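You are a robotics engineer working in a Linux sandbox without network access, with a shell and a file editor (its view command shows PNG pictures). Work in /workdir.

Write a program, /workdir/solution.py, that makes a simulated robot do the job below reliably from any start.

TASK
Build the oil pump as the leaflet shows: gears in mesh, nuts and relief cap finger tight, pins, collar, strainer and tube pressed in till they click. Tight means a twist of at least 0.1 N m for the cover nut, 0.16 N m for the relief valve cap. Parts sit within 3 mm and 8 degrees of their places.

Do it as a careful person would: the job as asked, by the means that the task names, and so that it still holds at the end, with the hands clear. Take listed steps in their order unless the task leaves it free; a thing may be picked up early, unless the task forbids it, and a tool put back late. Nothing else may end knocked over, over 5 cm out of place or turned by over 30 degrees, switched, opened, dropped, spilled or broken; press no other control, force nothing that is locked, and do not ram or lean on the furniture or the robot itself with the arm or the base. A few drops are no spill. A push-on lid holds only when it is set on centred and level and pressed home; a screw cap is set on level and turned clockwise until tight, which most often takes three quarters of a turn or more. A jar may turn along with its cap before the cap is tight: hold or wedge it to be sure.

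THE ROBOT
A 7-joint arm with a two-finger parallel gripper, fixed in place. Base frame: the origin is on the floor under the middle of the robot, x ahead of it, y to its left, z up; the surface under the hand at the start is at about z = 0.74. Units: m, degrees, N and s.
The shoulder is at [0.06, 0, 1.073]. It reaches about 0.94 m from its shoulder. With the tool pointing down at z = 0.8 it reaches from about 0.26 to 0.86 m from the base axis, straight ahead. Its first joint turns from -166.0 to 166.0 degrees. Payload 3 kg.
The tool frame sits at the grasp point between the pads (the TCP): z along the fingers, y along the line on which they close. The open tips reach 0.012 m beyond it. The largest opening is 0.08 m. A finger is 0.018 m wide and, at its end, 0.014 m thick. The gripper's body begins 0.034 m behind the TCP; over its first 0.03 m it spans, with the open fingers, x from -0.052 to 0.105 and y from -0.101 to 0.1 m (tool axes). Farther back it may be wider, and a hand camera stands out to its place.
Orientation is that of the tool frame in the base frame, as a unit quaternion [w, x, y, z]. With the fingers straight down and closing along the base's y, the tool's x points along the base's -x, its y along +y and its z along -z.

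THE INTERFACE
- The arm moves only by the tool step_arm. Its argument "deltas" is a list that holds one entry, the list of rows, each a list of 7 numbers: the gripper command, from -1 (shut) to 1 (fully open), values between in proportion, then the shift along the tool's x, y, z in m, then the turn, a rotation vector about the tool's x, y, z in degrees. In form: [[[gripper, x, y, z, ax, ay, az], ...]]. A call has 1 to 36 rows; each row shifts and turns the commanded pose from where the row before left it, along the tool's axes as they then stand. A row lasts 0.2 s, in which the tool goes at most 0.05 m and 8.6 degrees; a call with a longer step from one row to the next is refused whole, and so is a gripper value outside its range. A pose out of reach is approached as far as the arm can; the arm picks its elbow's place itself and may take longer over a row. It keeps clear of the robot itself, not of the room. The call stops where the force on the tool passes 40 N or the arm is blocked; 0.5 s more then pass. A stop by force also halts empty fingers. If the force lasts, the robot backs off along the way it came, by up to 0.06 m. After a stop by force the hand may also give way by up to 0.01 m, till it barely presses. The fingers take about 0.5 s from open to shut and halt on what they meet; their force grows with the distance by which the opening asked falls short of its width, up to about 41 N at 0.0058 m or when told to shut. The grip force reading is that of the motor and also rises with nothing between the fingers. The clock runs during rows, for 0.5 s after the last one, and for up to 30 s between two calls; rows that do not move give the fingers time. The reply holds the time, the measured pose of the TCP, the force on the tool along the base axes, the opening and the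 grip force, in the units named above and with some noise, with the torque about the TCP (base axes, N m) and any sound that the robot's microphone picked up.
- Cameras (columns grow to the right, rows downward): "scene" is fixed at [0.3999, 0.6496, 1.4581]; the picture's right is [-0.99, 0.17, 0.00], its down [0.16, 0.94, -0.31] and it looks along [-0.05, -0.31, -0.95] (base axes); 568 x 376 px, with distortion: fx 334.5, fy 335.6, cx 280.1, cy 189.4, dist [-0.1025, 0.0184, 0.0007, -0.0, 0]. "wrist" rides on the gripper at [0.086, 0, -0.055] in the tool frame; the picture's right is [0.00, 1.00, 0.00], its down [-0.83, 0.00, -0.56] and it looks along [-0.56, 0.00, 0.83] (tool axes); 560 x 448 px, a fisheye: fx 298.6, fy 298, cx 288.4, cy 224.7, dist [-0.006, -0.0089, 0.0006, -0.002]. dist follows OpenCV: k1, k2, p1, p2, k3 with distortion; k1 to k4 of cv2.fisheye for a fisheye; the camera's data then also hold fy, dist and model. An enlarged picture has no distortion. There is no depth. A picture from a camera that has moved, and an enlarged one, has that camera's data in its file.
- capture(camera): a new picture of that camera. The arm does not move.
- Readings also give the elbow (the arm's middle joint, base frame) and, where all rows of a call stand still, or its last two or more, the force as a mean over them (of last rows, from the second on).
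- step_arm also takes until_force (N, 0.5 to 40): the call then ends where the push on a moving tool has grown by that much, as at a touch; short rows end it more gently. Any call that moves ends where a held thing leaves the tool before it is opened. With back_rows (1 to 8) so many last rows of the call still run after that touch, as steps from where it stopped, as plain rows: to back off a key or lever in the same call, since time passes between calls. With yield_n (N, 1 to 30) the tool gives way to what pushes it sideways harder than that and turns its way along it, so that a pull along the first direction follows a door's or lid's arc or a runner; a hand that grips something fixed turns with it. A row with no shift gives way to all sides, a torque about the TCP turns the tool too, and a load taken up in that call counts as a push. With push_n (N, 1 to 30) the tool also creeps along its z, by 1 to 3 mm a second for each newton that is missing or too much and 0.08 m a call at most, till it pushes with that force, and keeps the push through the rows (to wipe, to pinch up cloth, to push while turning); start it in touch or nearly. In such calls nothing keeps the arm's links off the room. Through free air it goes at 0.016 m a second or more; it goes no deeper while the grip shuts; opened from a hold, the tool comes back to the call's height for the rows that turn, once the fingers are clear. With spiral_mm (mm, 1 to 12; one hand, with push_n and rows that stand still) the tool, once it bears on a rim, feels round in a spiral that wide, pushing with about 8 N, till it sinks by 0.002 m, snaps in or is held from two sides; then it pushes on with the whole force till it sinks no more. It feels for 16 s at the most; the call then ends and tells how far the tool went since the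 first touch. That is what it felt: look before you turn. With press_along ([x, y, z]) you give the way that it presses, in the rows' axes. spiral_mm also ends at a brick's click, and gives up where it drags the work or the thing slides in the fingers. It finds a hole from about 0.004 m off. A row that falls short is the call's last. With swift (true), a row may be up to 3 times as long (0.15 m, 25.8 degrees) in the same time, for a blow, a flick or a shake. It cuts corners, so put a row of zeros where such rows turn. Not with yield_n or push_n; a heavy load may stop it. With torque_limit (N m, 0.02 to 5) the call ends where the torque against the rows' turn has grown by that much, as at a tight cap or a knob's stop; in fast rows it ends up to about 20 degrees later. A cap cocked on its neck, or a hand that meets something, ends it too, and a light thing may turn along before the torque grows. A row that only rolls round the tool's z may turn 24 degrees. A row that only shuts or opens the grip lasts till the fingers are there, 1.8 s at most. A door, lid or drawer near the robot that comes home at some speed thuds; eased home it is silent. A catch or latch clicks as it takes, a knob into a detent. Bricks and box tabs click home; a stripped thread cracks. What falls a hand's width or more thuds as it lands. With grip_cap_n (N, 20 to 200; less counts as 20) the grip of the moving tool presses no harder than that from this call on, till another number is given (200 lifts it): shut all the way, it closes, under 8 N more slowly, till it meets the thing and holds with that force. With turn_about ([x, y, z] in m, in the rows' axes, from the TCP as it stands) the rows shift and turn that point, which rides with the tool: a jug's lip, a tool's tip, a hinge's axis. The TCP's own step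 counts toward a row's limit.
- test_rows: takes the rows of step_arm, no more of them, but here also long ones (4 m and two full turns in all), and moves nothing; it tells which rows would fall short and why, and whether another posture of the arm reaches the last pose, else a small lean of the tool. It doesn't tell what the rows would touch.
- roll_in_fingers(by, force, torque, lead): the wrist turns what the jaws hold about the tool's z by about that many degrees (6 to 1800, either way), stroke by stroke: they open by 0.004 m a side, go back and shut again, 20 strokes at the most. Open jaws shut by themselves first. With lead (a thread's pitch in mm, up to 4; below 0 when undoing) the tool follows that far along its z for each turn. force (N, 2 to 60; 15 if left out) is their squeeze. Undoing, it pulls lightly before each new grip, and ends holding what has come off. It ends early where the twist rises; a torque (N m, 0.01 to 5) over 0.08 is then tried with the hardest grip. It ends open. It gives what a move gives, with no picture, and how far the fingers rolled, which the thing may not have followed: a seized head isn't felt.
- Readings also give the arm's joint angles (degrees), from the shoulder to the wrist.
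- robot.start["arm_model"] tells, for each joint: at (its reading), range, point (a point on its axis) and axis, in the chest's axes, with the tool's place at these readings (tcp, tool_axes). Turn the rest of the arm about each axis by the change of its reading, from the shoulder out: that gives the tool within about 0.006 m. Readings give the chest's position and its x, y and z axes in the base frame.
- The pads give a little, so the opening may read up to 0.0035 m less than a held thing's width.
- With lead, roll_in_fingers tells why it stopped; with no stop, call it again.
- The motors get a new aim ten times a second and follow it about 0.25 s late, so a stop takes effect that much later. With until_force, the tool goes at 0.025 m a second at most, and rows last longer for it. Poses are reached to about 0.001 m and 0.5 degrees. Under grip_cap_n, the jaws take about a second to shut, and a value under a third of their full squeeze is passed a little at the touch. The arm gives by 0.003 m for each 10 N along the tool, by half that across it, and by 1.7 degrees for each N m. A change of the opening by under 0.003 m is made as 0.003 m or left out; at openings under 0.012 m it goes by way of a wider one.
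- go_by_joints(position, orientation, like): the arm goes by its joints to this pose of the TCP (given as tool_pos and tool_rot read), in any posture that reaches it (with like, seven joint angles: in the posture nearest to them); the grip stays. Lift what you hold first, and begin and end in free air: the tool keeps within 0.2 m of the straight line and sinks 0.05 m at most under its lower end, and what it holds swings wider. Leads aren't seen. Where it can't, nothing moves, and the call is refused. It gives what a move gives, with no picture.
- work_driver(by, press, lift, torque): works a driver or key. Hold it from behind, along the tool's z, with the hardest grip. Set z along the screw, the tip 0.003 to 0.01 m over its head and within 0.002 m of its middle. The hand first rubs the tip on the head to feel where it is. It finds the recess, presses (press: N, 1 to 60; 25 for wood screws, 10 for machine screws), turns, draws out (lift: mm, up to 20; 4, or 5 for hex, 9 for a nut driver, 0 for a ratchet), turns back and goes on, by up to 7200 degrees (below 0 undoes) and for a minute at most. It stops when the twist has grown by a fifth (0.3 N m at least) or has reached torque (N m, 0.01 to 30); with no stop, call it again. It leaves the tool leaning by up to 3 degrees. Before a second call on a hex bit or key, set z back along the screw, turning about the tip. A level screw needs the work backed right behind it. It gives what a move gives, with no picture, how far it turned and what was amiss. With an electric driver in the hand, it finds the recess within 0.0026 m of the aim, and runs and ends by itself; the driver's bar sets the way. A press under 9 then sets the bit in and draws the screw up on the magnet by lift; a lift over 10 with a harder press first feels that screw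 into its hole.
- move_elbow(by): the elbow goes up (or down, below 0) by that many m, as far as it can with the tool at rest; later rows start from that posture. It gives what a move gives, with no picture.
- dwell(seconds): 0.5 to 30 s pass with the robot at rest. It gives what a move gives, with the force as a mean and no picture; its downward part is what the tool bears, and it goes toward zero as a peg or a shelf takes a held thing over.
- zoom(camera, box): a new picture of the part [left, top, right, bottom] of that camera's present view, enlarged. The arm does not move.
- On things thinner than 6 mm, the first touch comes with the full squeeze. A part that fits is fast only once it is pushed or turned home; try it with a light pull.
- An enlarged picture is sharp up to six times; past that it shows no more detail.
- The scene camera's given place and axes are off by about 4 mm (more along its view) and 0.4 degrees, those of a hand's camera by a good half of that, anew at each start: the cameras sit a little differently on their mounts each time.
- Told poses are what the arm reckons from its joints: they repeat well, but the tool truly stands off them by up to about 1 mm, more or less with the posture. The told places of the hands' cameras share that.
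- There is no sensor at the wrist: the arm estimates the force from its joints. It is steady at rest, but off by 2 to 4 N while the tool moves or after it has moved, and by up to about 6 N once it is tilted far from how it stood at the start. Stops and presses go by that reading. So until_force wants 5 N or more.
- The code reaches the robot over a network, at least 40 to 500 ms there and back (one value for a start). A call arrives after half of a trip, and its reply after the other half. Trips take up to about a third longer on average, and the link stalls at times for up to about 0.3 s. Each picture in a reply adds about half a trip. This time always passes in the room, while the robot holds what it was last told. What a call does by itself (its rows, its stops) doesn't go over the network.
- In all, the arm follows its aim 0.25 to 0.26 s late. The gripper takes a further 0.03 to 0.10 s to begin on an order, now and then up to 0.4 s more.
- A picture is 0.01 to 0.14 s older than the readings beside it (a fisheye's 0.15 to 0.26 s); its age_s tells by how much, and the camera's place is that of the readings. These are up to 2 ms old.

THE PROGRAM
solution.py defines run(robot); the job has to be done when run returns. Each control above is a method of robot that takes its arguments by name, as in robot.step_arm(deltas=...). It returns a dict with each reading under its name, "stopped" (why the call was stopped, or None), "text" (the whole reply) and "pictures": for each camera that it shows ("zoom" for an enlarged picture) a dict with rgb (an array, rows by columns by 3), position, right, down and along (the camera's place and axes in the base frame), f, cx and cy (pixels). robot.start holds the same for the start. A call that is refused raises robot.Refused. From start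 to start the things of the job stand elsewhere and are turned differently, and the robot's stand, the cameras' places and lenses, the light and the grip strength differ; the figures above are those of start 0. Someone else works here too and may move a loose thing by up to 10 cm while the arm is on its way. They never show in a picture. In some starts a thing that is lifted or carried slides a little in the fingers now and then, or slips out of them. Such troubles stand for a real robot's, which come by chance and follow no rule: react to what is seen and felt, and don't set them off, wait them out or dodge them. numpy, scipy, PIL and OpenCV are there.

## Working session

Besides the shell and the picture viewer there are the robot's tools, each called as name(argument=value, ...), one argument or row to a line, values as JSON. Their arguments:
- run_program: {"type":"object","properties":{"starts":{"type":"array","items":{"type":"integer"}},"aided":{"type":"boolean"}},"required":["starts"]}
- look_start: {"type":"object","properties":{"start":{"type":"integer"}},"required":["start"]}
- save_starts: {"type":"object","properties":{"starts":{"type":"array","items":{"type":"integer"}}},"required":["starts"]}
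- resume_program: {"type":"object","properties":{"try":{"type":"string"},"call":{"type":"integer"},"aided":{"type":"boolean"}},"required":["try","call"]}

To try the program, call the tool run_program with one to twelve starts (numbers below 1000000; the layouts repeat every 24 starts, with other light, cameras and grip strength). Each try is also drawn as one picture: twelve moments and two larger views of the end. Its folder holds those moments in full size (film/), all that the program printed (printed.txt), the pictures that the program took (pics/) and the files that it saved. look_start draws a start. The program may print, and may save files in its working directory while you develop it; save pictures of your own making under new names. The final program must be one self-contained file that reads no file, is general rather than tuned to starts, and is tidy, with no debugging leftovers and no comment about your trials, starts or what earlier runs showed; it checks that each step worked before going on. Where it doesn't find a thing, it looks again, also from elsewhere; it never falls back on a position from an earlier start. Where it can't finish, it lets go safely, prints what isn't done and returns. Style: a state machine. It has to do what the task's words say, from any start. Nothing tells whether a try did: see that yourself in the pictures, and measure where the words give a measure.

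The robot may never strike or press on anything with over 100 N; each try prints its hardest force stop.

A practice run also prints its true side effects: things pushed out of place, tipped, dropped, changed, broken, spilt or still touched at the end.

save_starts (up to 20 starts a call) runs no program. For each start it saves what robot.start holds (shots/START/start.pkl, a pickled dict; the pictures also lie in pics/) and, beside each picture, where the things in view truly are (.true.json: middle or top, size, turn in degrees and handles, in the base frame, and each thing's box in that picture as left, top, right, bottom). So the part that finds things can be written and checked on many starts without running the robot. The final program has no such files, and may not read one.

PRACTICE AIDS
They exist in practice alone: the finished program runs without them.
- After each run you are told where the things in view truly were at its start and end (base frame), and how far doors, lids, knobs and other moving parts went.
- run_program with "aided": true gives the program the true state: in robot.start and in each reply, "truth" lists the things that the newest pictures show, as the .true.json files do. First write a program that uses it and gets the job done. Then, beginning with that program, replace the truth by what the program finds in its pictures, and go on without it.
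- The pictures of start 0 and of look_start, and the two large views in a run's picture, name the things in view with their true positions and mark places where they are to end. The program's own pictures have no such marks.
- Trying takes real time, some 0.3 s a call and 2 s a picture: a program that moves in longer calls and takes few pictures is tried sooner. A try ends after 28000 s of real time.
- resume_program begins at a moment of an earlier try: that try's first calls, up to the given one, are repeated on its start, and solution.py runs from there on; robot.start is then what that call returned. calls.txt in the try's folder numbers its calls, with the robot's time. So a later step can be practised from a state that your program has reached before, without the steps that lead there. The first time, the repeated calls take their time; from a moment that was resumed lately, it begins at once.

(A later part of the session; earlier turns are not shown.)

View /tmp/m.png

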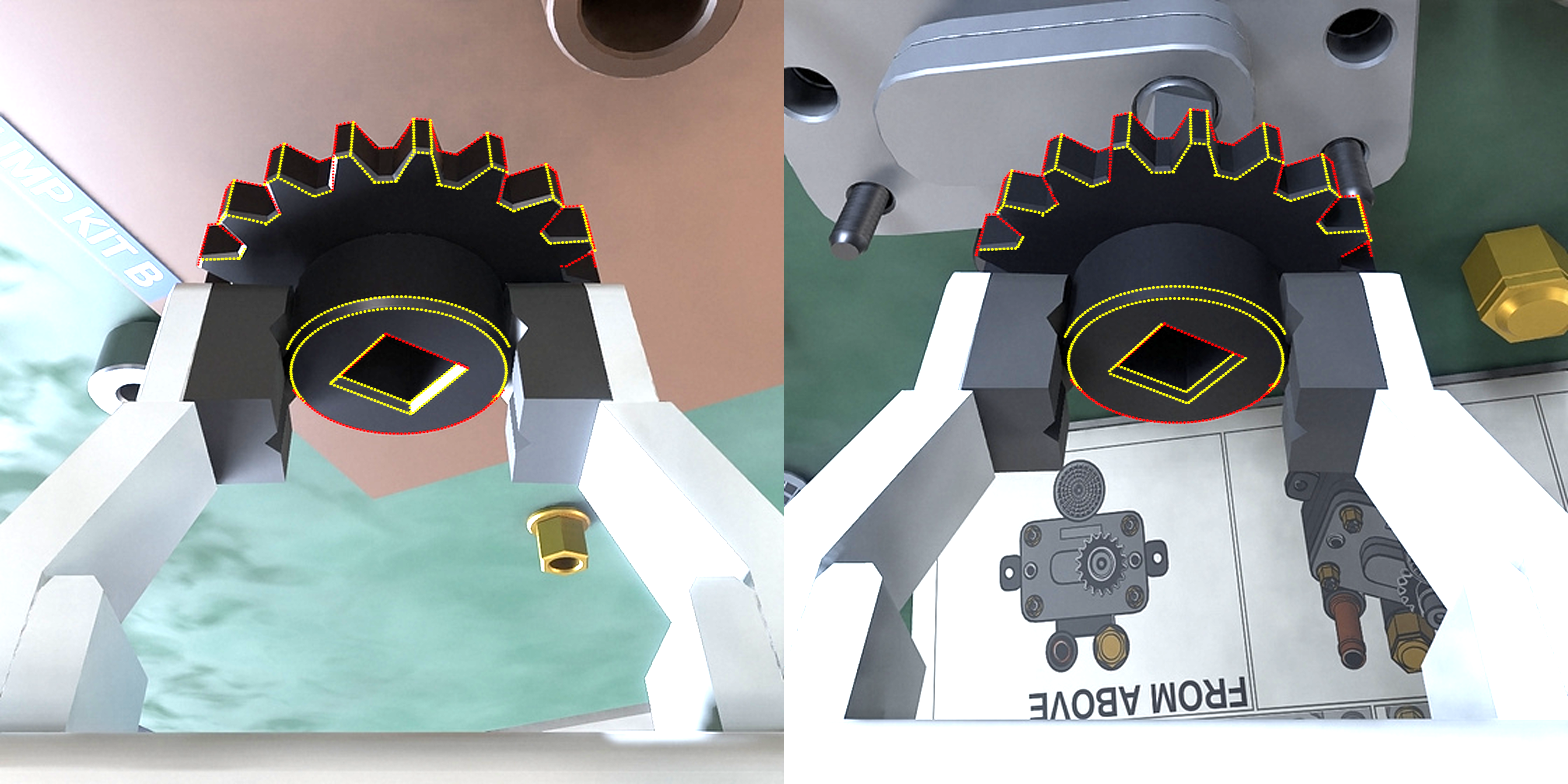

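```bash
cd /workdir; wc -l dev/src/*.py dev/*.py /tmp/x3.py; cat dev/src/00_head.py dev/src/10_shape.py dev/src/20_models.py dev/src/25_seats.py
```

```text
    73 dev/src/00_head.py
   164 dev/src/10_shape.py
   105 dev/src/20_models.py
    34 dev/src/25_seats.py
   296 dev/src/30_view.py
   375 dev/src/35_find.py
   176 dev/src/40_arm.py
    96 dev/src/45_space.py
   331 dev/src/50_plan.py
   156 dev/src/55_scene.py
    83 dev/src/57_hand.py
    92 dev/base0.py
    49 dev/collect.py
    80 dev/harness.py
    19 dev/m_b.py
    22 dev/m_body.py
    31 dev/m_parts.py
    17 dev/m_parts_defs.py
    20 dev/m_rect.py
    55 dev/mfit.py
    12 dev/mont.py
    64 dev/off.py
    24 dev/t_detect.py
    30 dev/t_plan.py
    28 dev/util.py
    54 dev/xlib.py
    34 /tmp/x3.py
  2520 total
"""Builds the gear oil pump of the leaflet. Lengths are in mm, angles in degrees, forces in N."""
import copy
import itertools
from dataclasses import dataclass, field
from functools import cached_property

import cv2
import numpy as np
from scipy.optimize import linear_sum_assignment
from scipy.spatial.transform import Rotation

# ---------------------------------------------------------------- poses (4 x 4 matrices)

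X, Y, Z = np.eye(3)


def unit(v):
    return v / np.maximum(np.linalg.norm(v, axis=-1, keepdims=True), 1e-12)


def pose(rotation=np.eye(3), position=(0, 0, 0)):
    T = np.eye(4)
    T[:3, :3], T[:3, 3] = rotation, position
    return T


def shift(x=0.0, y=0.0, z=0.0):
    return pose(position=(x, y, z))


def turn(axis, degrees):
    return pose(cv2.Rodrigues(np.radians(degrees) * np.asarray(axis, float))[0])


def inverse(T):
    return pose(T[:3, :3].T, -T[:3, :3].T @ T[:3, 3])


def apply(T, points):
    return np.asarray(points, float) @ T[:3, :3].T + T[:3, 3]


def rotation_vector(R):
    return Rotation.from_matrix(R[:3, :3]).as_rotvec(degrees=True)


def angle_between(a, b):
    return np.degrees(np.arctan2(np.linalg.norm(np.cross(a, b)), np.dot(a, b)))


def swing(a, b):
    """The smallest rotation that takes direction a to direction b."""
    axis = np.cross(a, b)
    if np.linalg.norm(axis) < 1e-9:
        axis = np.cross(a, X if abs(a[0]) < 0.9 else Y)
    return turn(unit(axis), angle_between(a, b))


def about(point, rotation):
    return shift(*point) @ rotation @ shift(*-np.asarray(point))


def wrap(angle, period=360.0):
    return (angle + period / 2) % period - period / 2


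def heading(v):
    return np.degrees(np.arctan2(v[1], v[0]))


def level(degrees):
    return np.array([np.cos(np.radians(degrees)), np.sin(np.radians(degrees)), 0.0])


# ---------------------------------------------------------------- shapes

@dataclass
class Solid:
    """A convex outline swept along z; the profile lists (outward offset, height) from the bottom up."""
    outline: np.ndarray
    outward: np.ndarray
    profile: list
    hole: bool = False

    def ring(self, offset):
        return self.outline + offset * self.outward

    def vertices(self):
        return np.stack([np.c_[self.ring(o), np.full(len(self.outline), z)] for o, z in self.profile])


def circle_points(degrees):
    return np.c_[np.cos(np.radians(degrees)), np.sin(np.radians(degrees))]


def lathe(profile, at=(0, 0), hole=False):
    return Solid(np.tile(np.array(at, float), (48, 1)), circle_points(np.arange(48) * 7.5), profile, hole)


def rod(radius, bottom, top, at=(0, 0), chamfer=0.0):
    if not chamfer:
        return lathe([(radius, bottom), (radius, top)], at)
    return lathe([(radius - chamfer, bottom), (radius, bottom + chamfer),
                  (radius, top - chamfer), (radius - chamfer, top)], at)


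def bore(radius, bottom, top, at=(0, 0)):
    return lathe([(radius, bottom), (radius, top)], at, hole=True)


def slab(length, width, corner, bottom, top):
    centres = np.array([[1, 1], [-1, 1], [-1, -1], [1, -1]]) * [length / 2 - corner, width / 2 - corner]
    angles = np.concatenate([90 * k + np.linspace(0, 90, 7) for k in range(4)])
    return Solid(np.repeat(centres, 7, axis=0), circle_points(angles), [(corner, bottom), (corner, top)])


def prism(outline, bottom, top, hole=False):
    outline = np.array(outline, float)
    return Solid(outline, np.zeros_like(outline), [(0, bottom), (0, top)], hole)


def block(x0, x1, y0, y1, bottom, top, hole=False):
    return prism([(x0, y0), (x1, y0), (x1, y1), (x0, y1)], bottom, top, hole)


def hexagon(across_flats, bottom, top):
    return prism(circle_points(30 + 60 * np.arange(6)) * across_flats / np.sqrt(3), bottom, top)


def toothed(teeth, flank, bottom, top, phase=0.0):
    """A wheel with a tooth at the phase angle; the flank lists (radius, half width) from root to tip."""
    tooth = np.array([(r, -w) for r, w in flank] + [(r, w) for r, w in flank[::-1]])
    outlines = [tooth @ turn(Z, phase + 360 / teeth * k)[:2, :2].T for k in range(teeth)]
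    return [prism(outline, bottom, top) for outline in [np.vstack([o[[0, -1]] for o in outlines]), *outlines]]


class Shape:
    """A rigid thing: its volume as voxels and its edges as sample points with both face normals."""

    def __init__(self, solids, spacing=1.5, voxel=0.5):
        corners = np.vstack([s.vertices().reshape(-1, 3) for s in solids if not s.hole])
        self.solids, self.corners, self.voxel = solids, corners, voxel
        self.low, self.high = corners.min(0), corners.max(0)
        self.centre = (self.low + self.high) / 2
        self.radius = np.linalg.norm(corners - self.centre, axis=1).max()
        self._fill_voxels()
        points, tangents, first, second = map(np.vstack, zip(*(self._edge_samples(s, spacing) for s in solids)))
        outward = unit(first + second)
        real = ~self.contains(points + 1.6 * voxel * outward) & self.contains(points - 1.6 * voxel * outward)
        real &= ~(self.contains(points + 2 * voxel * (first - second)) | self.contains(points + 2 * voxel * (second - first))
                  ) | (np.sum(first * second, axis=1) > 0.5)
        self.points, self.tangents, self.outward = points[real], tangents[real], outward[real]
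        self.first, self.second = first[real], second[real]
        self.sharp = np.sum(self.first * self.second, axis=1) < np.cos(np.radians(35))
        rings = [s.vertices()[:, ::2 if len(s.outline) > 30 else 1] for s in solids if not s.hole]
        pieces = [V[k:k + 2].reshape(-1, 3) for V in rings for k in range(len(V) - 1)]
        self.piece_points, self.piece_ends = np.vstack(pieces), np.cumsum([len(piece) for piece in pieces])[:-1]
        self.skin = self._skin(2 * spacing + 0.6)
        self.hull = np.vstack([self.piece_points, self.skin[::max(1, len(self.skin) // 500)]])
        self.weight_point = self.origin + voxel * (np.argwhere(self.grid[::2, ::2, ::2]).mean(0)[::-1] * 2 + 0.5)

    @cached_property
    def fine_skin(self):
        return self._skin(max(1.0, 1.5 * self.voxel))

    def detail(self, at, radius):
        """The same shape with only those edges that lie within the radius of an upright line."""
        part, keep = copy.copy(self), np.linalg.norm(self.points[:, :2] - at, axis=1) < radius
        for name in ('points', 'tangents', 'outward', 'first', 'second', 'sharp'):
            setattr(part, name, getattr(self, name)[keep])
        return part

    def _fill_voxels(self):
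        self.origin = self.low - 2 * self.voxel
        size = np.ceil((self.high - self.origin) / self.voxel).astype(int) + 3
        self.grid = np.zeros(size[::-1], np.uint8)
        heights = self.origin[2] + self.voxel * (np.arange(size[2]) + 0.5)
        for solid in self.solids:
            offsets, levels = np.array(solid.profile, float).T
            for k in np.flatnonzero((heights > levels[0]) & (heights < levels[-1])):
                ring = (solid.ring(np.interp(heights[k], levels, offsets)) - self.origin[:2]) / self.voxel - 0.5
                cv2.fillPoly(self.grid[k], [np.round(ring * 16).astype(np.int32)], int(not solid.hole), shift=4)

    @staticmethod
    def _edge_samples(solid, spacing):
        V = solid.vertices()
        ahead = np.roll(V, -1, axis=1)
        walls = unit(np.cross(ahead[:-1] - V[1:], ahead[1:] - V[:-1])) * (-1 if solid.hole else 1)
        caps = np.broadcast_to(Z, V[:1].shape)
        faces = np.concatenate([-caps, walls, caps])
        rings = (V, ahead, faces[:-1], faces[1:])
        meridians = (V[:-1], V[1:], np.roll(walls, 1, axis=1), walls)
        start, end, first, second = (np.vstack([a.reshape(-1, 3), b.reshape(-1, 3)]) for a, b in zip(rings, meridians))
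        length = np.linalg.norm(end - start, axis=1)
        total = np.cumsum(length)
        along = np.arange(spacing / 2, total[-1], spacing)
        k = np.searchsorted(total, along)
        tangent = unit(end[k] - start[k])
        return end[k] - tangent * (total[k] - along)[:, None], tangent, first[k], second[k]

    def contains(self, points):
        index = np.clip(((points - self.origin) / self.voxel).astype(int), 0, np.array(self.grid.shape[::-1]) - 1)
        return self.grid[index[..., 2], index[..., 1], index[..., 0]] > 0

    def hides(self, points, eye):
        """Which of the points the shape hides from the eye; all in the shape's own frame."""
        rays = eye - points
        rays[np.abs(rays) < 1e-9] = 1e-9
        a, b = (self.low - points) / rays, (self.high - points) / rays
        enter = np.maximum(np.minimum(a, b).max(1), 0)
        leave = np.minimum(np.maximum(a, b).min(1), 1)
        crossing = np.flatnonzero(leave > enter)
        steps = enter[crossing, None] + (leave - enter)[crossing, None] * np.linspace(0.1, 1, 28) ** 2
        hidden = np.zeros(len(points), bool)
        hidden[crossing] = self.contains(points[crossing, None] + steps[..., None] * rays[crossing, None]).any(1)
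        return hidden

    def visible_edges(self, eye):
        """Indices of the creases and outline points that show from the eye."""
        rays = eye - self.points
        a, b = np.einsum('ij,ij->i', rays, self.first) > 0, np.einsum('ij,ij->i', rays, self.second) > 0
        index = np.flatnonzero((a != b) | (a & self.sharp))
        index = index[~self.hides(self.points[index] + 1.6 * self.voxel * self.outward[index], eye)]
        return index, (a != b)[index]

    def _skin(self, spacing):
        """Points on the surface, about that far apart."""
        z, y, x = np.nonzero(self.grid)
        solid = self.grid
        inner = (solid[z - 1, y, x] & solid[z + 1, y, x] & solid[z, y - 1, x] & solid[z, y + 1, x]
                 & solid[z, y, x - 1] & solid[z, y, x + 1])
        points = self.origin + self.voxel * (np.c_[x, y, z][inner == 0] + 0.5)
        cells = np.floor((points - self.centre) / spacing).astype(int)
        order = np.argsort(-np.linalg.norm(points - self.centre, axis=1))
        _, first = np.unique(cells[order] @ [1, 1000, 1000000], return_index=True)
        return points[order[first]]


# ---------------------------------------------------------------- the kit

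# Places in the body's frame: origin on the table under the gear housing, x along it, relief valve at -x, +y.
FACE, FLOOR, STUD_TOP, NECK_TOP = 43.2, 18.0, 69.0, 57.0
DOWELS = [(55, 0), (-55, 0)]
STUDS = [(52, 30), (-52, -30), (-52, 30), (52, -30)]
IDLER, DRIVE = (20, 0), (-20, 0)
RELIEF, OUTLET, INLET = (-25, 68), (25, 68), (0, -66)
GEAR_FLANK = [(14.65, 1.95), (18.5, 2.85), (21.5, 2.3), (23.85, 0.9)]
BOARD = 8.0
PAD_GAP = 40.0  # the opening at which the pads are looked at


def socket(at, outside, inside, top):
    return [rod(outside, BOARD, top, at), bore(inside, BOARD, top, at)]


SOCKETS = {
    'board A': [*socket((-77.8, 71.8), 11.9, 6.8, 18), *socket((0, 71.8), 11.9, 6.8, 20),
                *socket((77.8, 71.8), 11.9, 6.8, 18), *socket((0, 0), 12.8, 8.1, 16),
                *socket((25, -71.8), 10.8, 6, 14.2), *socket((-45, -71.8), 10.8, 6, 14.2)],
    'board B': [*socket((-78.4, 36.3), 14.8, 10.1, 23.3), *socket((0, 36.3), 12.7, 8.0, 23.3)],
}
SOLIDS = {
    'body': [slab(132.1, 86.4, 14.4, 0, FACE), slab(175.6, 29.5, 7, 0, 7.9), block(-27, 27, 40, 56, 0, 30),
             bore(4.2, 0, 7.9, (78, 0)), bore(4.2, 0, 7.9, (-78, 0)),
             block(-5, 5, -17.5, 17.5, FLOOR, FACE, hole=True),
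             *[bore(5.9, 30, FACE, at) for at in DOWELS],
             *[bore(24.3, FLOOR, FACE, at) for at in (IDLER, DRIVE)],
             *[bore(7.0, 4, FLOOR, at) for at in (IDLER, DRIVE)],
             *[lathe([(3.9, FACE), (3.9, 67.4), (2.7, 68.6)], at) for at in STUDS],
             rod(18.05, 0, 47.1, RELIEF), rod(11.8, 47.1, NECK_TOP, RELIEF), bore(7.9, 12, NECK_TOP, RELIEF),
             rod(16.05, 0, FACE, OUTLET), bore(8.0, 26, FACE, OUTLET),
             rod(18.0, 0, 43.0, INLET), bore(10.05, 26, 43.0, INLET)],
    'pin': [rod(6.0, 0, 22, chamfer=1.3)],
    'spindle': [rod(7.0, 0, 50, chamfer=1.3)],
    'idler gear': [*toothed(10, GEAR_FLANK, 0.3, 24.7), bore(7.15, 0.3, 24.7)],
    'drive gear': [rod(7, 0, 10.4), *toothed(10, GEAR_FLANK, 10.4, 34.6), rod(7, 34.6, 63), block(-5, 5, -5, 5, 63, 79),
                   lathe([(4, 79), (4, 88.9), (3, 89.9)])],
    'square': [block(-5, 5, -5, 5, 63, 79), lathe([(4, 79), (4, 88.9), (3, 89.9)])],
    'cover': [slab(131.9, 86, 14.2, 0.3, 9.3), slab(68.4, 27.9, 12.9, 9.3, 25.4), bore(7.1, 0.3, 25.4, DRIVE),
              *[bore(6.15, 0.3, 9.3, at) for at in DOWELS], *[bore(4.35, 0.3, 9.3, at) for at in STUDS]],
    'nut': [rod(9.05, 0.5, 1.7), hexagon(13, 1.7, 11.9), bore(4.2, 0.5, 11.9)],
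    'plunger': [lathe([(5, 0), (8, 3), (8, 8), (7, 8.9), (8, 9.8), (8, 21.2), (7.2, 22)])],
    'spring': [rod(6.9, 0.5, 29.4), bore(4.7, 0.5, 29.4)],
    'cap': [hexagon(30, 0, 21.1), lathe([(13.6, 21.1), (10, 24.1)]), bore(12, 0, 16)],
    'sprocket': [*toothed(18, [(21.9, 2.65), (26.9, 1.0)], 0, 5.8, -1.3), rod(13.2, 5.8, 16.8),
                 block(-5.6, 5.6, -5.6, 5.6, 0, 16.8, hole=True)],
    'collar': [rod(11.0, 0, 12, chamfer=0.7), bore(4.3, 0, 12)],
    'tube': [lathe([(7, 0), (8, 1), (8, 16)]), rod(12, 16, 20), rod(9, 20, 60), rod(10, 51, 53), bore(6.5, 58, 60)],
    'strainer': [lathe([(9, 0), (10, 1), (10, 15.2)]), rod(14, 15.2, 18.4),
                 lathe([(10, 18.4), (10, 53.6), (28, 70.6), (28, 81.8)])],
    'board A': [block(-119.2, 119.2, -109, 109, 0, BOARD), *SOCKETS['board A']],
    'board B': [block(-123.5, 123.5, -78.7, 78.7, 0, BOARD), *SOCKETS['board B']],
    'label': [block(-37, 37, 0, 19, BOARD - 1, BOARD)],
    'leaflet': [block(-210, 210, 0, 297, -4, 0)],
    'pads': [block(-9.2, 8.4, y, y + 9.5, -6.1, 10.4) for y in (-PAD_GAP / 2 - 9.5, PAD_GAP / 2)],
    'finger': [block(-9.5, 9, -0.3, 15, -6.5, 11), block(-10, 10, 9, 22, -14, -6.5), block(-11, 11, 11, 28, -37, -14)],
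    'palm': [block(-23, 23, -101, 101, -75, -35.5)],
}
COARSE = {'body': (1.5, 0.6), 'cover': (1.2, 0.5), 'board A': (2.5, 1.0), 'board B': (2.5, 1.0), 'leaflet': (6, 2.0),
          'label': (3, 1.0),
          'palm': (6, 2.0), 'finger': (1.0, 0.5), 'pads': (0.5, 0.25)}
SHAPES = {name: Shape(solids, *COARSE.get(name, (0.7, 0.4))) for name, solids in SOLIDS.items()}

# Turns after which a part looks nearly the same, and the detail that tells them apart.
TWINS = {'cover': (SHAPES['cover'].detail(DRIVE, 8), [turn(Z, 0), turn(Z, 180)]),
         'sprocket': (SHAPES['sprocket'].detail((0, 0), 9), [turn(Z, 20 * k) for k in range(9)]),
         'plunger': (SHAPES['plunger'], [turn(X, 0), about((0, 0, 11), turn(X, 180))])}


@dataclass
class Kind:
    """How a kind of thing looks and lies."""
    colour: str
    shade: tuple = (-9, 9)      # range of its log brightness over the mat's
    period: float = 0           # the turn about its axis after which it looks the same; 0 if round
    tilts: tuple = (0,)         # angles between its axis and the vertical in which it may rest
    reversible: bool = False    # whether both ends are alike


STEEL, BLACK = (-0.45, 9), (-9, -0.4)
PARTS = {
    'pin': Kind('black', BLACK, 0, (0, 90), True),
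    'spindle': Kind('grey', STEEL, 0, (0, 90), True),
    'idler gear': Kind('grey', STEEL, 36, (0, 90), True),
    'drive gear': Kind('grey', STEEL, 36, (0, 90, 108)),
    'cover': Kind('grey', STEEL, 360),
    'nut': Kind('gold', period=60, tilts=(0, 100, 180)),
    'plunger': Kind('grey', STEEL, 0, (0, 90)),
    'spring': Kind('green', tilts=(0, 90), reversible=True),
    'cap': Kind('gold', period=60, tilts=(0, 90, 180)),
    'sprocket': Kind('black', BLACK, 20, (0, 180)),
    'collar': Kind('grey', STEEL, 0, (0, 90), True),
    'tube': Kind('copper', tilts=(0, 93)),
    'strainer': Kind('grey', STEEL, 0, (60, 76, 180)),
}
BOARDS = {'board A': Kind('brown', period=360), 'board B': Kind('brown', period=360)}
KINDS = {**PARTS, **BOARDS, 'body': Kind('grey', period=360), 'leaflet': Kind('white', period=360, tilts=(60,))}

# Hues as logs of red over green and of blue over green, taken from the mat's.
HUES = {'mat': (0, 0), 'grey': (0.24, 0.14), 'brown': (0.55, -0.04), 'gold': (0.45, -0.55), 'copper': (0.72, -0.36),
        'green': (-0.42, -0.3), 'blue': (0.05, 0.5)}
AKIN = {'black': 'grey'}  # a highlight on a black part looks grey


@dataclass
class Seat:
    """A step of the leaflet: the part, and where and how it goes in. Heights are its origin's in the body's frame."""
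    name: str
    at: tuple
    home: float
    entry: float    # where it first meets its hole or its stud
    held_to: float  # how far down it has to be brought, at the least, before the hand may let go
    way: str
    bite: float     # how much of it the pads take
    torque: float = 0.0

    @property
    def spare(self):
        return self.held_to - self.home


SEATS = [
    *[Seat('pin', at, 34, FACE, 35, 'press', 10) for at in DOWELS],
    Seat('spindle', IDLER, 6, FLOOR, 10, 'press', 12),
    Seat('idler gear', IDLER, FLOOR, 54, 34, 'drop', 9),
    Seat('drive gear', DRIVE, 8, 33, 10, 'drop', 21),
    Seat('cover', (0, 0), 43.8, 98, 45, 'drop', 11),
    *[Seat('nut', at, 53.8, STUD_TOP, 54, 'screw', 9, 0.1) for at in STUDS],
    Seat('plunger', RELIEF, 20, NECK_TOP, 50, 'drop', 10),
    Seat('spring', RELIEF, 35, NECK_TOP, 48, 'drop', 11),
    Seat('cap', RELIEF, 47, NECK_TOP, 48, 'screw', 14, 0.16),
    Seat('sprocket', DRIVE, 71, 98, 74, 'drop', 9.5),
    Seat('collar', DRIVE, 86, 98, 90, 'press', 10),
    Seat('tube', OUTLET, 28, FACE, 29, 'press', 18),
    Seat('strainer', INLET, 28, FACE, 29, 'press', 14),
]
```

```bash
cd /workdir; cat dev/src/30_view.py
```

```text
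# ---------------------------------------------------------------- pictures and edge fitting

@dataclass
class Camera:
    """The wrist camera's told mount on the tool and the correction that calibration finds for it."""
    mount: np.ndarray
    correction: np.ndarray = field(default_factory=lambda: np.eye(4))
    mat: np.ndarray = None      # the mat's hue as this camera sees it


def told_camera_pose(picture):
    axes = np.column_stack([picture['right'], picture['down'], picture['along']])
    return pose(Rotation.from_matrix(axes).as_matrix(), 1000 * np.asarray(picture['position']))


class View:
    """An enlarged (distortion-free) wrist picture."""

    def __init__(self, picture, camera, opening=80.0):
        self.camera, self.opening = camera, opening
        self.told = told_camera_pose(picture)
        self.f, self.centre = picture['f'], np.array([picture['cx'], picture['cy']])
        self.rgb = picture['rgb']
        self.size = np.array(self.rgb.shape[1::-1])
        self.logs = np.log(cv2.GaussianBlur(self.rgb.astype(np.float32), (0, 0), 0.8) + 25)
        self._responses = {}
        self._sort_colours()

    def _sort_colours(self):
        """Labels each pixel by its hue and measures its brightness, both against the mat's."""
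        red, green, blue = np.moveaxis(cv2.GaussianBlur(np.log(self.rgb.astype(np.float32) + 6), (0, 0), 1.1), -1, 0)
        hue = np.dstack([red - green, blue - green])
        if self.camera.mat is None:
            self.camera.mat = np.median(hue[(hue[..., 0] < -0.15) & (hue[..., 1] < 0.08) & (green > 4)], axis=0)
        near = np.linalg.norm(hue - self.camera.mat, axis=-1) < 0.08
        enough = near.mean() > 0.05
        hue -= np.median(hue[near], axis=0) if enough else self.camera.mat
        self.shade = green - np.median(green[near] if enough else green)
        distances = [np.sum((hue - np.float32(h)) ** 2, axis=-1) for h in HUES.values()]
        self.colours = np.argmin(distances, axis=0).astype(np.uint8)

    def responses(self, slack):
        """For eight directions, how clear an edge (0 to 255) runs that way within slack pixels of each pixel."""
        if 0 not in self._responses:
            across, down = (cv2.Sobel(self.logs, cv2.CV_32F, *order, scale=0.25) for order in ((1, 0), (0, 1)))
            steps = np.stack([edge_contrast(down * cos - across * sin) for cos, sin in circle_points(np.arange(8) * 22.5)])
            strength = np.maximum(steps - 1.5 * np.roll(steps, 4, axis=0), 0)
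            self._responses[0] = (255 * strength / (strength + 0.1)).astype(np.uint8)
        if slack not in self._responses:
            near = np.ones((2 * slack + 1,) * 2, np.uint8)
            self._responses[slack] = np.stack([cv2.blur(cv2.dilate(r, near), (3, 3)) for r in self._responses[0]])
        return self._responses[slack]

    def shows(self, colour):
        if colour == 'white':
            return self.shows('grey') & (self.shade > 0.1)
        core = self.shows('grey') & (self.shade < -0.35) if colour == 'black' else self.colours == list(HUES).index(colour)
        if colour in ('black', 'copper'):  # blur gives their borders to other hues
            core = cv2.morphologyEx(core.astype(np.uint8), cv2.MORPH_OPEN, np.ones((3, 3), np.uint8))
            return grown(core, 1 if colour == 'black' else 2) > 0
        return core

    @property
    def pose(self):
        return self.told @ self.camera.correction

    @property
    def tool(self):
        return self.told @ inverse(self.camera.mount)

    @property
    def eye(self):
        return self.pose[:3, 3]

    def project(self, points):
        local = apply(inverse(self.pose), points)
        return self.centre + self.f * local[..., :2] / np.maximum(local[..., 2:], 1.0)

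    def on_plane(self, pixels, height):
        rays = np.c_[(np.atleast_2d(pixels) - self.centre) / self.f, np.ones(len(np.atleast_2d(pixels)))]
        rays = rays @ self.pose[:3, :3].T
        return self.eye + rays * ((height - self.eye[2]) / np.minimum(rays[:, 2], -1e-3))[:, None]

    def scale(self, point):
        """Pixels for each mm at the point."""
        return self.f / max((point - self.eye) @ self.pose[:3, 2], 1.0)

    def margin(self, point):
        """How far inside the picture the point lies, in mm."""
        pixel = self.project(point)
        return np.minimum(pixel, self.size - pixel).min() / self.scale(point)

    def sees(self, point, margin=0.0):
        return (point - self.eye) @ self.pose[:3, 2] > 20 and self.margin(point) > margin

    def inside(self, pixels, margin=3):
        return np.all((pixels >= margin) & (pixels < self.size - margin), axis=-1)

    def sample(self, image, pixels):
        pixels = pixels.astype(np.float32)
        return cv2.remap(image, pixels[..., 0], pixels[..., 1], cv2.INTER_LINEAR, borderMode=cv2.BORDER_REPLICATE)


@dataclass
class Edges:
    """Edge points of a shape in one view, each with the picture's edge found next to it."""
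    view: View
    index: np.ndarray
    points: np.ndarray
    normals: np.ndarray
    found: np.ndarray
    weight: np.ndarray
    outline: np.ndarray
    offset: np.ndarray


def find_edges(shape, T, view, reach, occluders=(), most=700):
    """Looks, within reach (mm) across each visible edge of the shape at pose T, for an edge in the picture."""
    eye = view.eye
    index, outline = shape.visible_edges(apply(inverse(T), eye))
    points = apply(T, shape.points[index])
    pixels = view.project(points)
    along = view.project(points + 0.1 * shape.tangents[index] @ T[:3, :3].T) - pixels
    scale = view.f / np.maximum((points - eye) @ view.pose[:3, 2], 1.0)
    keep = np.flatnonzero(view.inside(pixels) & (np.linalg.norm(along, axis=1) > 0.03 * scale))
    if len(keep) > most:
        keep = keep[np.linspace(0, len(keep) - 1, most).astype(int)]
    for other, U in occluders:
        back = inverse(U)
        keep = keep[~other.hides(apply(back, points[keep] + unit(eye - points[keep])), apply(back, eye))]
    if len(keep) < 8:
        return None
    index, outline, pixels, scale, along = index[keep], outline[keep], pixels[keep], scale[keep], unit(along[keep])
    normals = along[:, ::-1] * [1, -1]

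    span = max(reach * np.median(scale), 2.0)
    steps = np.arange(-np.ceil(span) - 2, np.ceil(span) + 3)
    line = pixels[:, None] + steps[None, :, None] * normals[:, None]
    ahead, behind = (view.sample(view.logs, line + side * along[:, None]) for side in (1.5, -1.5))
    profile = (ahead + behind) / 2
    across = edge_contrast(profile[:, 2:] - profile[:, :-2])
    strength = np.maximum(across - 0.7 * edge_contrast(ahead - behind)[:, 1:-1], 0)
    left, middle, right = across[:, :-2], across[:, 1:-1], across[:, 2:]
    clarity = strength[:, 1:-1] / (strength[:, 1:-1] + 0.08)
    merit = clarity * ((middle >= left) & (middle > right)) * np.exp(-0.5 * (steps[2:-2] / (0.7 * span)) ** 2)
    best = (np.arange(len(merit)), merit.argmax(1))
    bend = np.minimum(left[best] - 2 * middle[best] + right[best], -1e-6)
    offset = steps[2:-2][best[1]] + np.clip(0.5 * (left[best] - right[best]) / bend, -0.5, 0.5)
    weight = np.where(merit[best] > 0, np.clip((clarity[best] - 0.15) / 0.5, 0, 1), 0)
    return Edges(view, index, shape.points[index], normals, pixels + offset[:, None] * normals, weight, outline,
                 offset / scale)


def edge_contrast(difference):
    """The size of a step in log colour; a change of hue counts more than one of brightness."""
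    brightness = difference.mean(-1)
    return np.sqrt(brightness ** 2 + 3 * np.sum((difference - brightness[..., None]) ** 2, axis=-1))


def edge_equations(edges, T, pivot):
    """Residuals in mm and their derivatives by the thing's motion about the pivot and by the camera's own."""
    view = edges.view
    C = view.pose
    world = apply(T, edges.points)
    local = apply(inverse(C), world)
    flat = local[:, :2] / local[:, 2:]
    residual = np.sum((view.centre + view.f * flat - edges.found) * edges.normals, axis=1) * local[:, 2] / view.f
    slope = np.c_[edges.normals, -np.sum(flat * edges.normals, axis=1)]
    slope_world = slope @ C[:3, :3].T
    by_thing = np.c_[slope_world, np.radians(np.cross(world - pivot, slope_world))]
    by_camera = -np.c_[slope, np.radians(np.cross(local, slope))]
    return residual, by_thing, by_camera


def motion(step):
    return pose(cv2.Rodrigues(np.radians(step[3:6]))[0], step[:3])


def robust_weights(edges, residual, reach):
    return edges.weight * np.where(edges.outline, 1.0, 0.6) / (1 + (residual / (0.3 * reach)) ** 2) ** 2


FREE = (30, 30, 30, 60, 60, 60)
RESTING = (30, 30, 0.001, 0.001, 0.001, 60)


def fit(shape, T, views, reaches=(3, 2, 1.2, 0.7, 0.5), freedom=FREE, axes=np.eye(3), occluders=lambda view: ()):
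    """Moves the shape from pose T onto the pictures' edges.

    freedom tells how far it may go along and about the given axes (mm, degrees).
    """
    basis = np.kron(np.eye(2), axes)
    stiffness = basis @ np.diag(1 / np.array(freedom, float) ** 2) @ basis.T
    moved = np.zeros(6)
    for reach in reaches:
        sets = [e for e in (find_edges(shape, T, view, reach, occluders(view)) for view in views) if e]
        for _ in range(3):
            pivot = apply(T, shape.centre)
            H, g = stiffness.copy(), stiffness @ moved
            for edges in sets:
                residual, J, _ = edge_equations(edges, T, pivot)
                w = robust_weights(edges, residual, reach) / (0.3 + 0.3 * reach) ** 2
                H += J.T @ (w[:, None] * J)
                g += J.T @ (w * residual)
            step = -np.linalg.solve(H + np.diag([0.5, 0.5, 0.5, 0.02, 0.02, 0.02]), g)
            moved += step
            T = about(pivot, motion(step)) @ T
    return T


def edge_support(shape, T, views, occluders=lambda view: ()):
    """The share of the shape's visible edges that the pictures bear out, 0 to 1."""
    shares = []
    for view in views:
        tolerance = max(0.45, 1.1 * np.linalg.norm(apply(T, shape.centre) - view.eye) / view.f)
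        edges = find_edges(shape, T, view, 1.5 * tolerance, occluders(view))
        if edges:
            hit = edges.weight * np.exp(-0.5 * (edges.offset / tolerance) ** 4)
            shares.append(np.average(hit, weights=np.where(edges.outline, 1.0, 0.4)))
    return float(np.mean(shares)) if shares else 0.0



def search(shape, poses, views, slack=0.7, occluders=lambda view: ()):
    """Scores many poses, all near the first one, by the edges that the pictures show within slack (mm) of theirs."""
    poses, scores = np.asarray(poses), 0
    for view in views:
        edges = find_edges(shape, poses[0], view, 1, occluders(view), most=250)
        if edges is None:
            continue
        moved = inverse(view.pose) @ poses
        local = edges.points @ moved[:, :3, :3].transpose(0, 2, 1) + moved[:, None, :3, 3]
        tangents = shape.tangents[edges.index] @ moved[:, :3, :3].transpose(0, 2, 1)
        flat = local[..., :2] / local[..., 2:]
        along = tangents[..., :2] - flat * tangents[..., 2:]
        bins = np.round(np.arctan2(along[..., 1], along[..., 0]) * 8 / np.pi).astype(int) % 8
        pixels = np.clip(np.round(view.centre + view.f * flat).astype(int), 0, view.size - 1)
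        responses = view.responses(int(slack * view.scale(apply(poses[0], shape.centre))))
        scores = scores + responses[bins, pixels[..., 1], pixels[..., 0]] @ np.where(edges.outline, 1.0, 0.5) / 255
    return scores + np.zeros(len(poses))


def nearby(T, pivot, ranges, steps, axes=np.eye(3)):
    """Pose T, then a grid of poses around it: ranges and steps along and about the three axes (mm, degrees)."""
    ticks = [np.arange(-(r // s), r // s + 1) * s for r, s in zip(ranges, steps)]
    grid = np.stack(np.meshgrid(*ticks, indexing='ij'), -1).reshape(-1, 6)
    grid = grid[np.argsort(np.sum((grid / steps) ** 2, axis=1))]
    turns = Rotation.from_rotvec(grid[:, 3:] @ axes.T, degrees=True).as_matrix()
    poses = np.tile(np.eye(4), (len(grid), 1, 1))
    poses[:, :3, :3] = turns @ T[:3, :3]
    poses[:, :3, 3] = pivot + turns @ (T[:3, 3] - pivot) + grid[:, :3] @ axes.T
    return poses


def relocate(shape, T, views, reach=6.0, spin=3.0, occluders=lambda view: ()):
    """The pose of a thing that rests level within reach (mm) and spin (degrees) of pose T."""
    step = max(1.0, reach / 7)
    poses = nearby(T, apply(T, shape.centre), (reach, reach, 0, 0, 0, spin), (step, step, 1, 1, 1, 60 * step / shape.radius))
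    T = poses[search(shape, poses, views, step / 2, occluders).argmax()]
    return fit(shape, T, views, (1.5 * step, 1, 0.7, 0.5), RESTING, occluders=occluders)


def calibrate(camera, T, body_views, pad_view):
    """Corrects the camera from views of the body, at about pose T, and of the open pads; gives the body's pose."""
    body, pads = SHAPES['body'], SHAPES['pads']
    tried = nearby(pad_view.tool, pad_view.tool[:3, 3], (6, 6, 6, 0, 0, 0), [0.75] * 6, pad_view.tool[:3, :3])
    seen = tried[search(pads, tried, [pad_view], 0.4).argmax()]
    seen = fit(pads, seen, [pad_view], (1, 0.6, 0.4), (5, 5, 5, 0.01, 0.01, 0.01))
    camera.correction = shift(*(pad_view.tool[:3, 3] - seen[:3, 3]) @ pad_view.pose[:3, :3]) @ camera.correction
    T = relocate(body, T, body_views, 8, 4)

    # The unknowns: the body's motion, the camera's, and a small offset of each view's own.
    sightings = [(body, view) for view in body_views] + [(pads, pad_view)]
    prior = 1 / np.r_[30, 30, 5, 0.1, 0.1, 30, [2.5] * 3, [0.3] * 3, [0.2] * 3 * len(sightings)] ** 2
    offsets = [relocate(body, T, [view], 4, 0)[:3, 3] - T[:3, 3] for view in body_views]
    moved = np.concatenate([np.zeros(12), *offsets, np.zeros(3)])
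    for reach in (2, 1.5, 1, 0.7, 0.5, 0.5):
        H, g, pivot = np.diag(prior), prior * moved, apply(T, body.centre)
        for k, (shape, view) in enumerate(sightings):
            own = slice(12 + 3 * k, 15 + 3 * k)
            U = shift(*moved[own]) @ (T if shape is body else view.tool)
            edges = find_edges(shape, U, view, reach, most=1200)
            if edges:
                residual, by_thing, by_camera = edge_equations(edges, U, pivot)
                J = np.zeros((len(residual), len(prior)))
                J[:, :6], J[:, 6:12], J[:, own] = by_thing * (shape is body), by_camera, by_thing[:, :3]
                w = robust_weights(edges, residual, reach) / 0.7 ** 2
                H += J.T @ (w[:, None] * J)
                g += J.T @ (w * residual)
        step = -np.linalg.solve(H, g)
        moved += step
        T = about(pivot, motion(step[:6])) @ T
        camera.correction = camera.correction @ motion(step[6:12])
    calibrate.moved = moved
    return T
```

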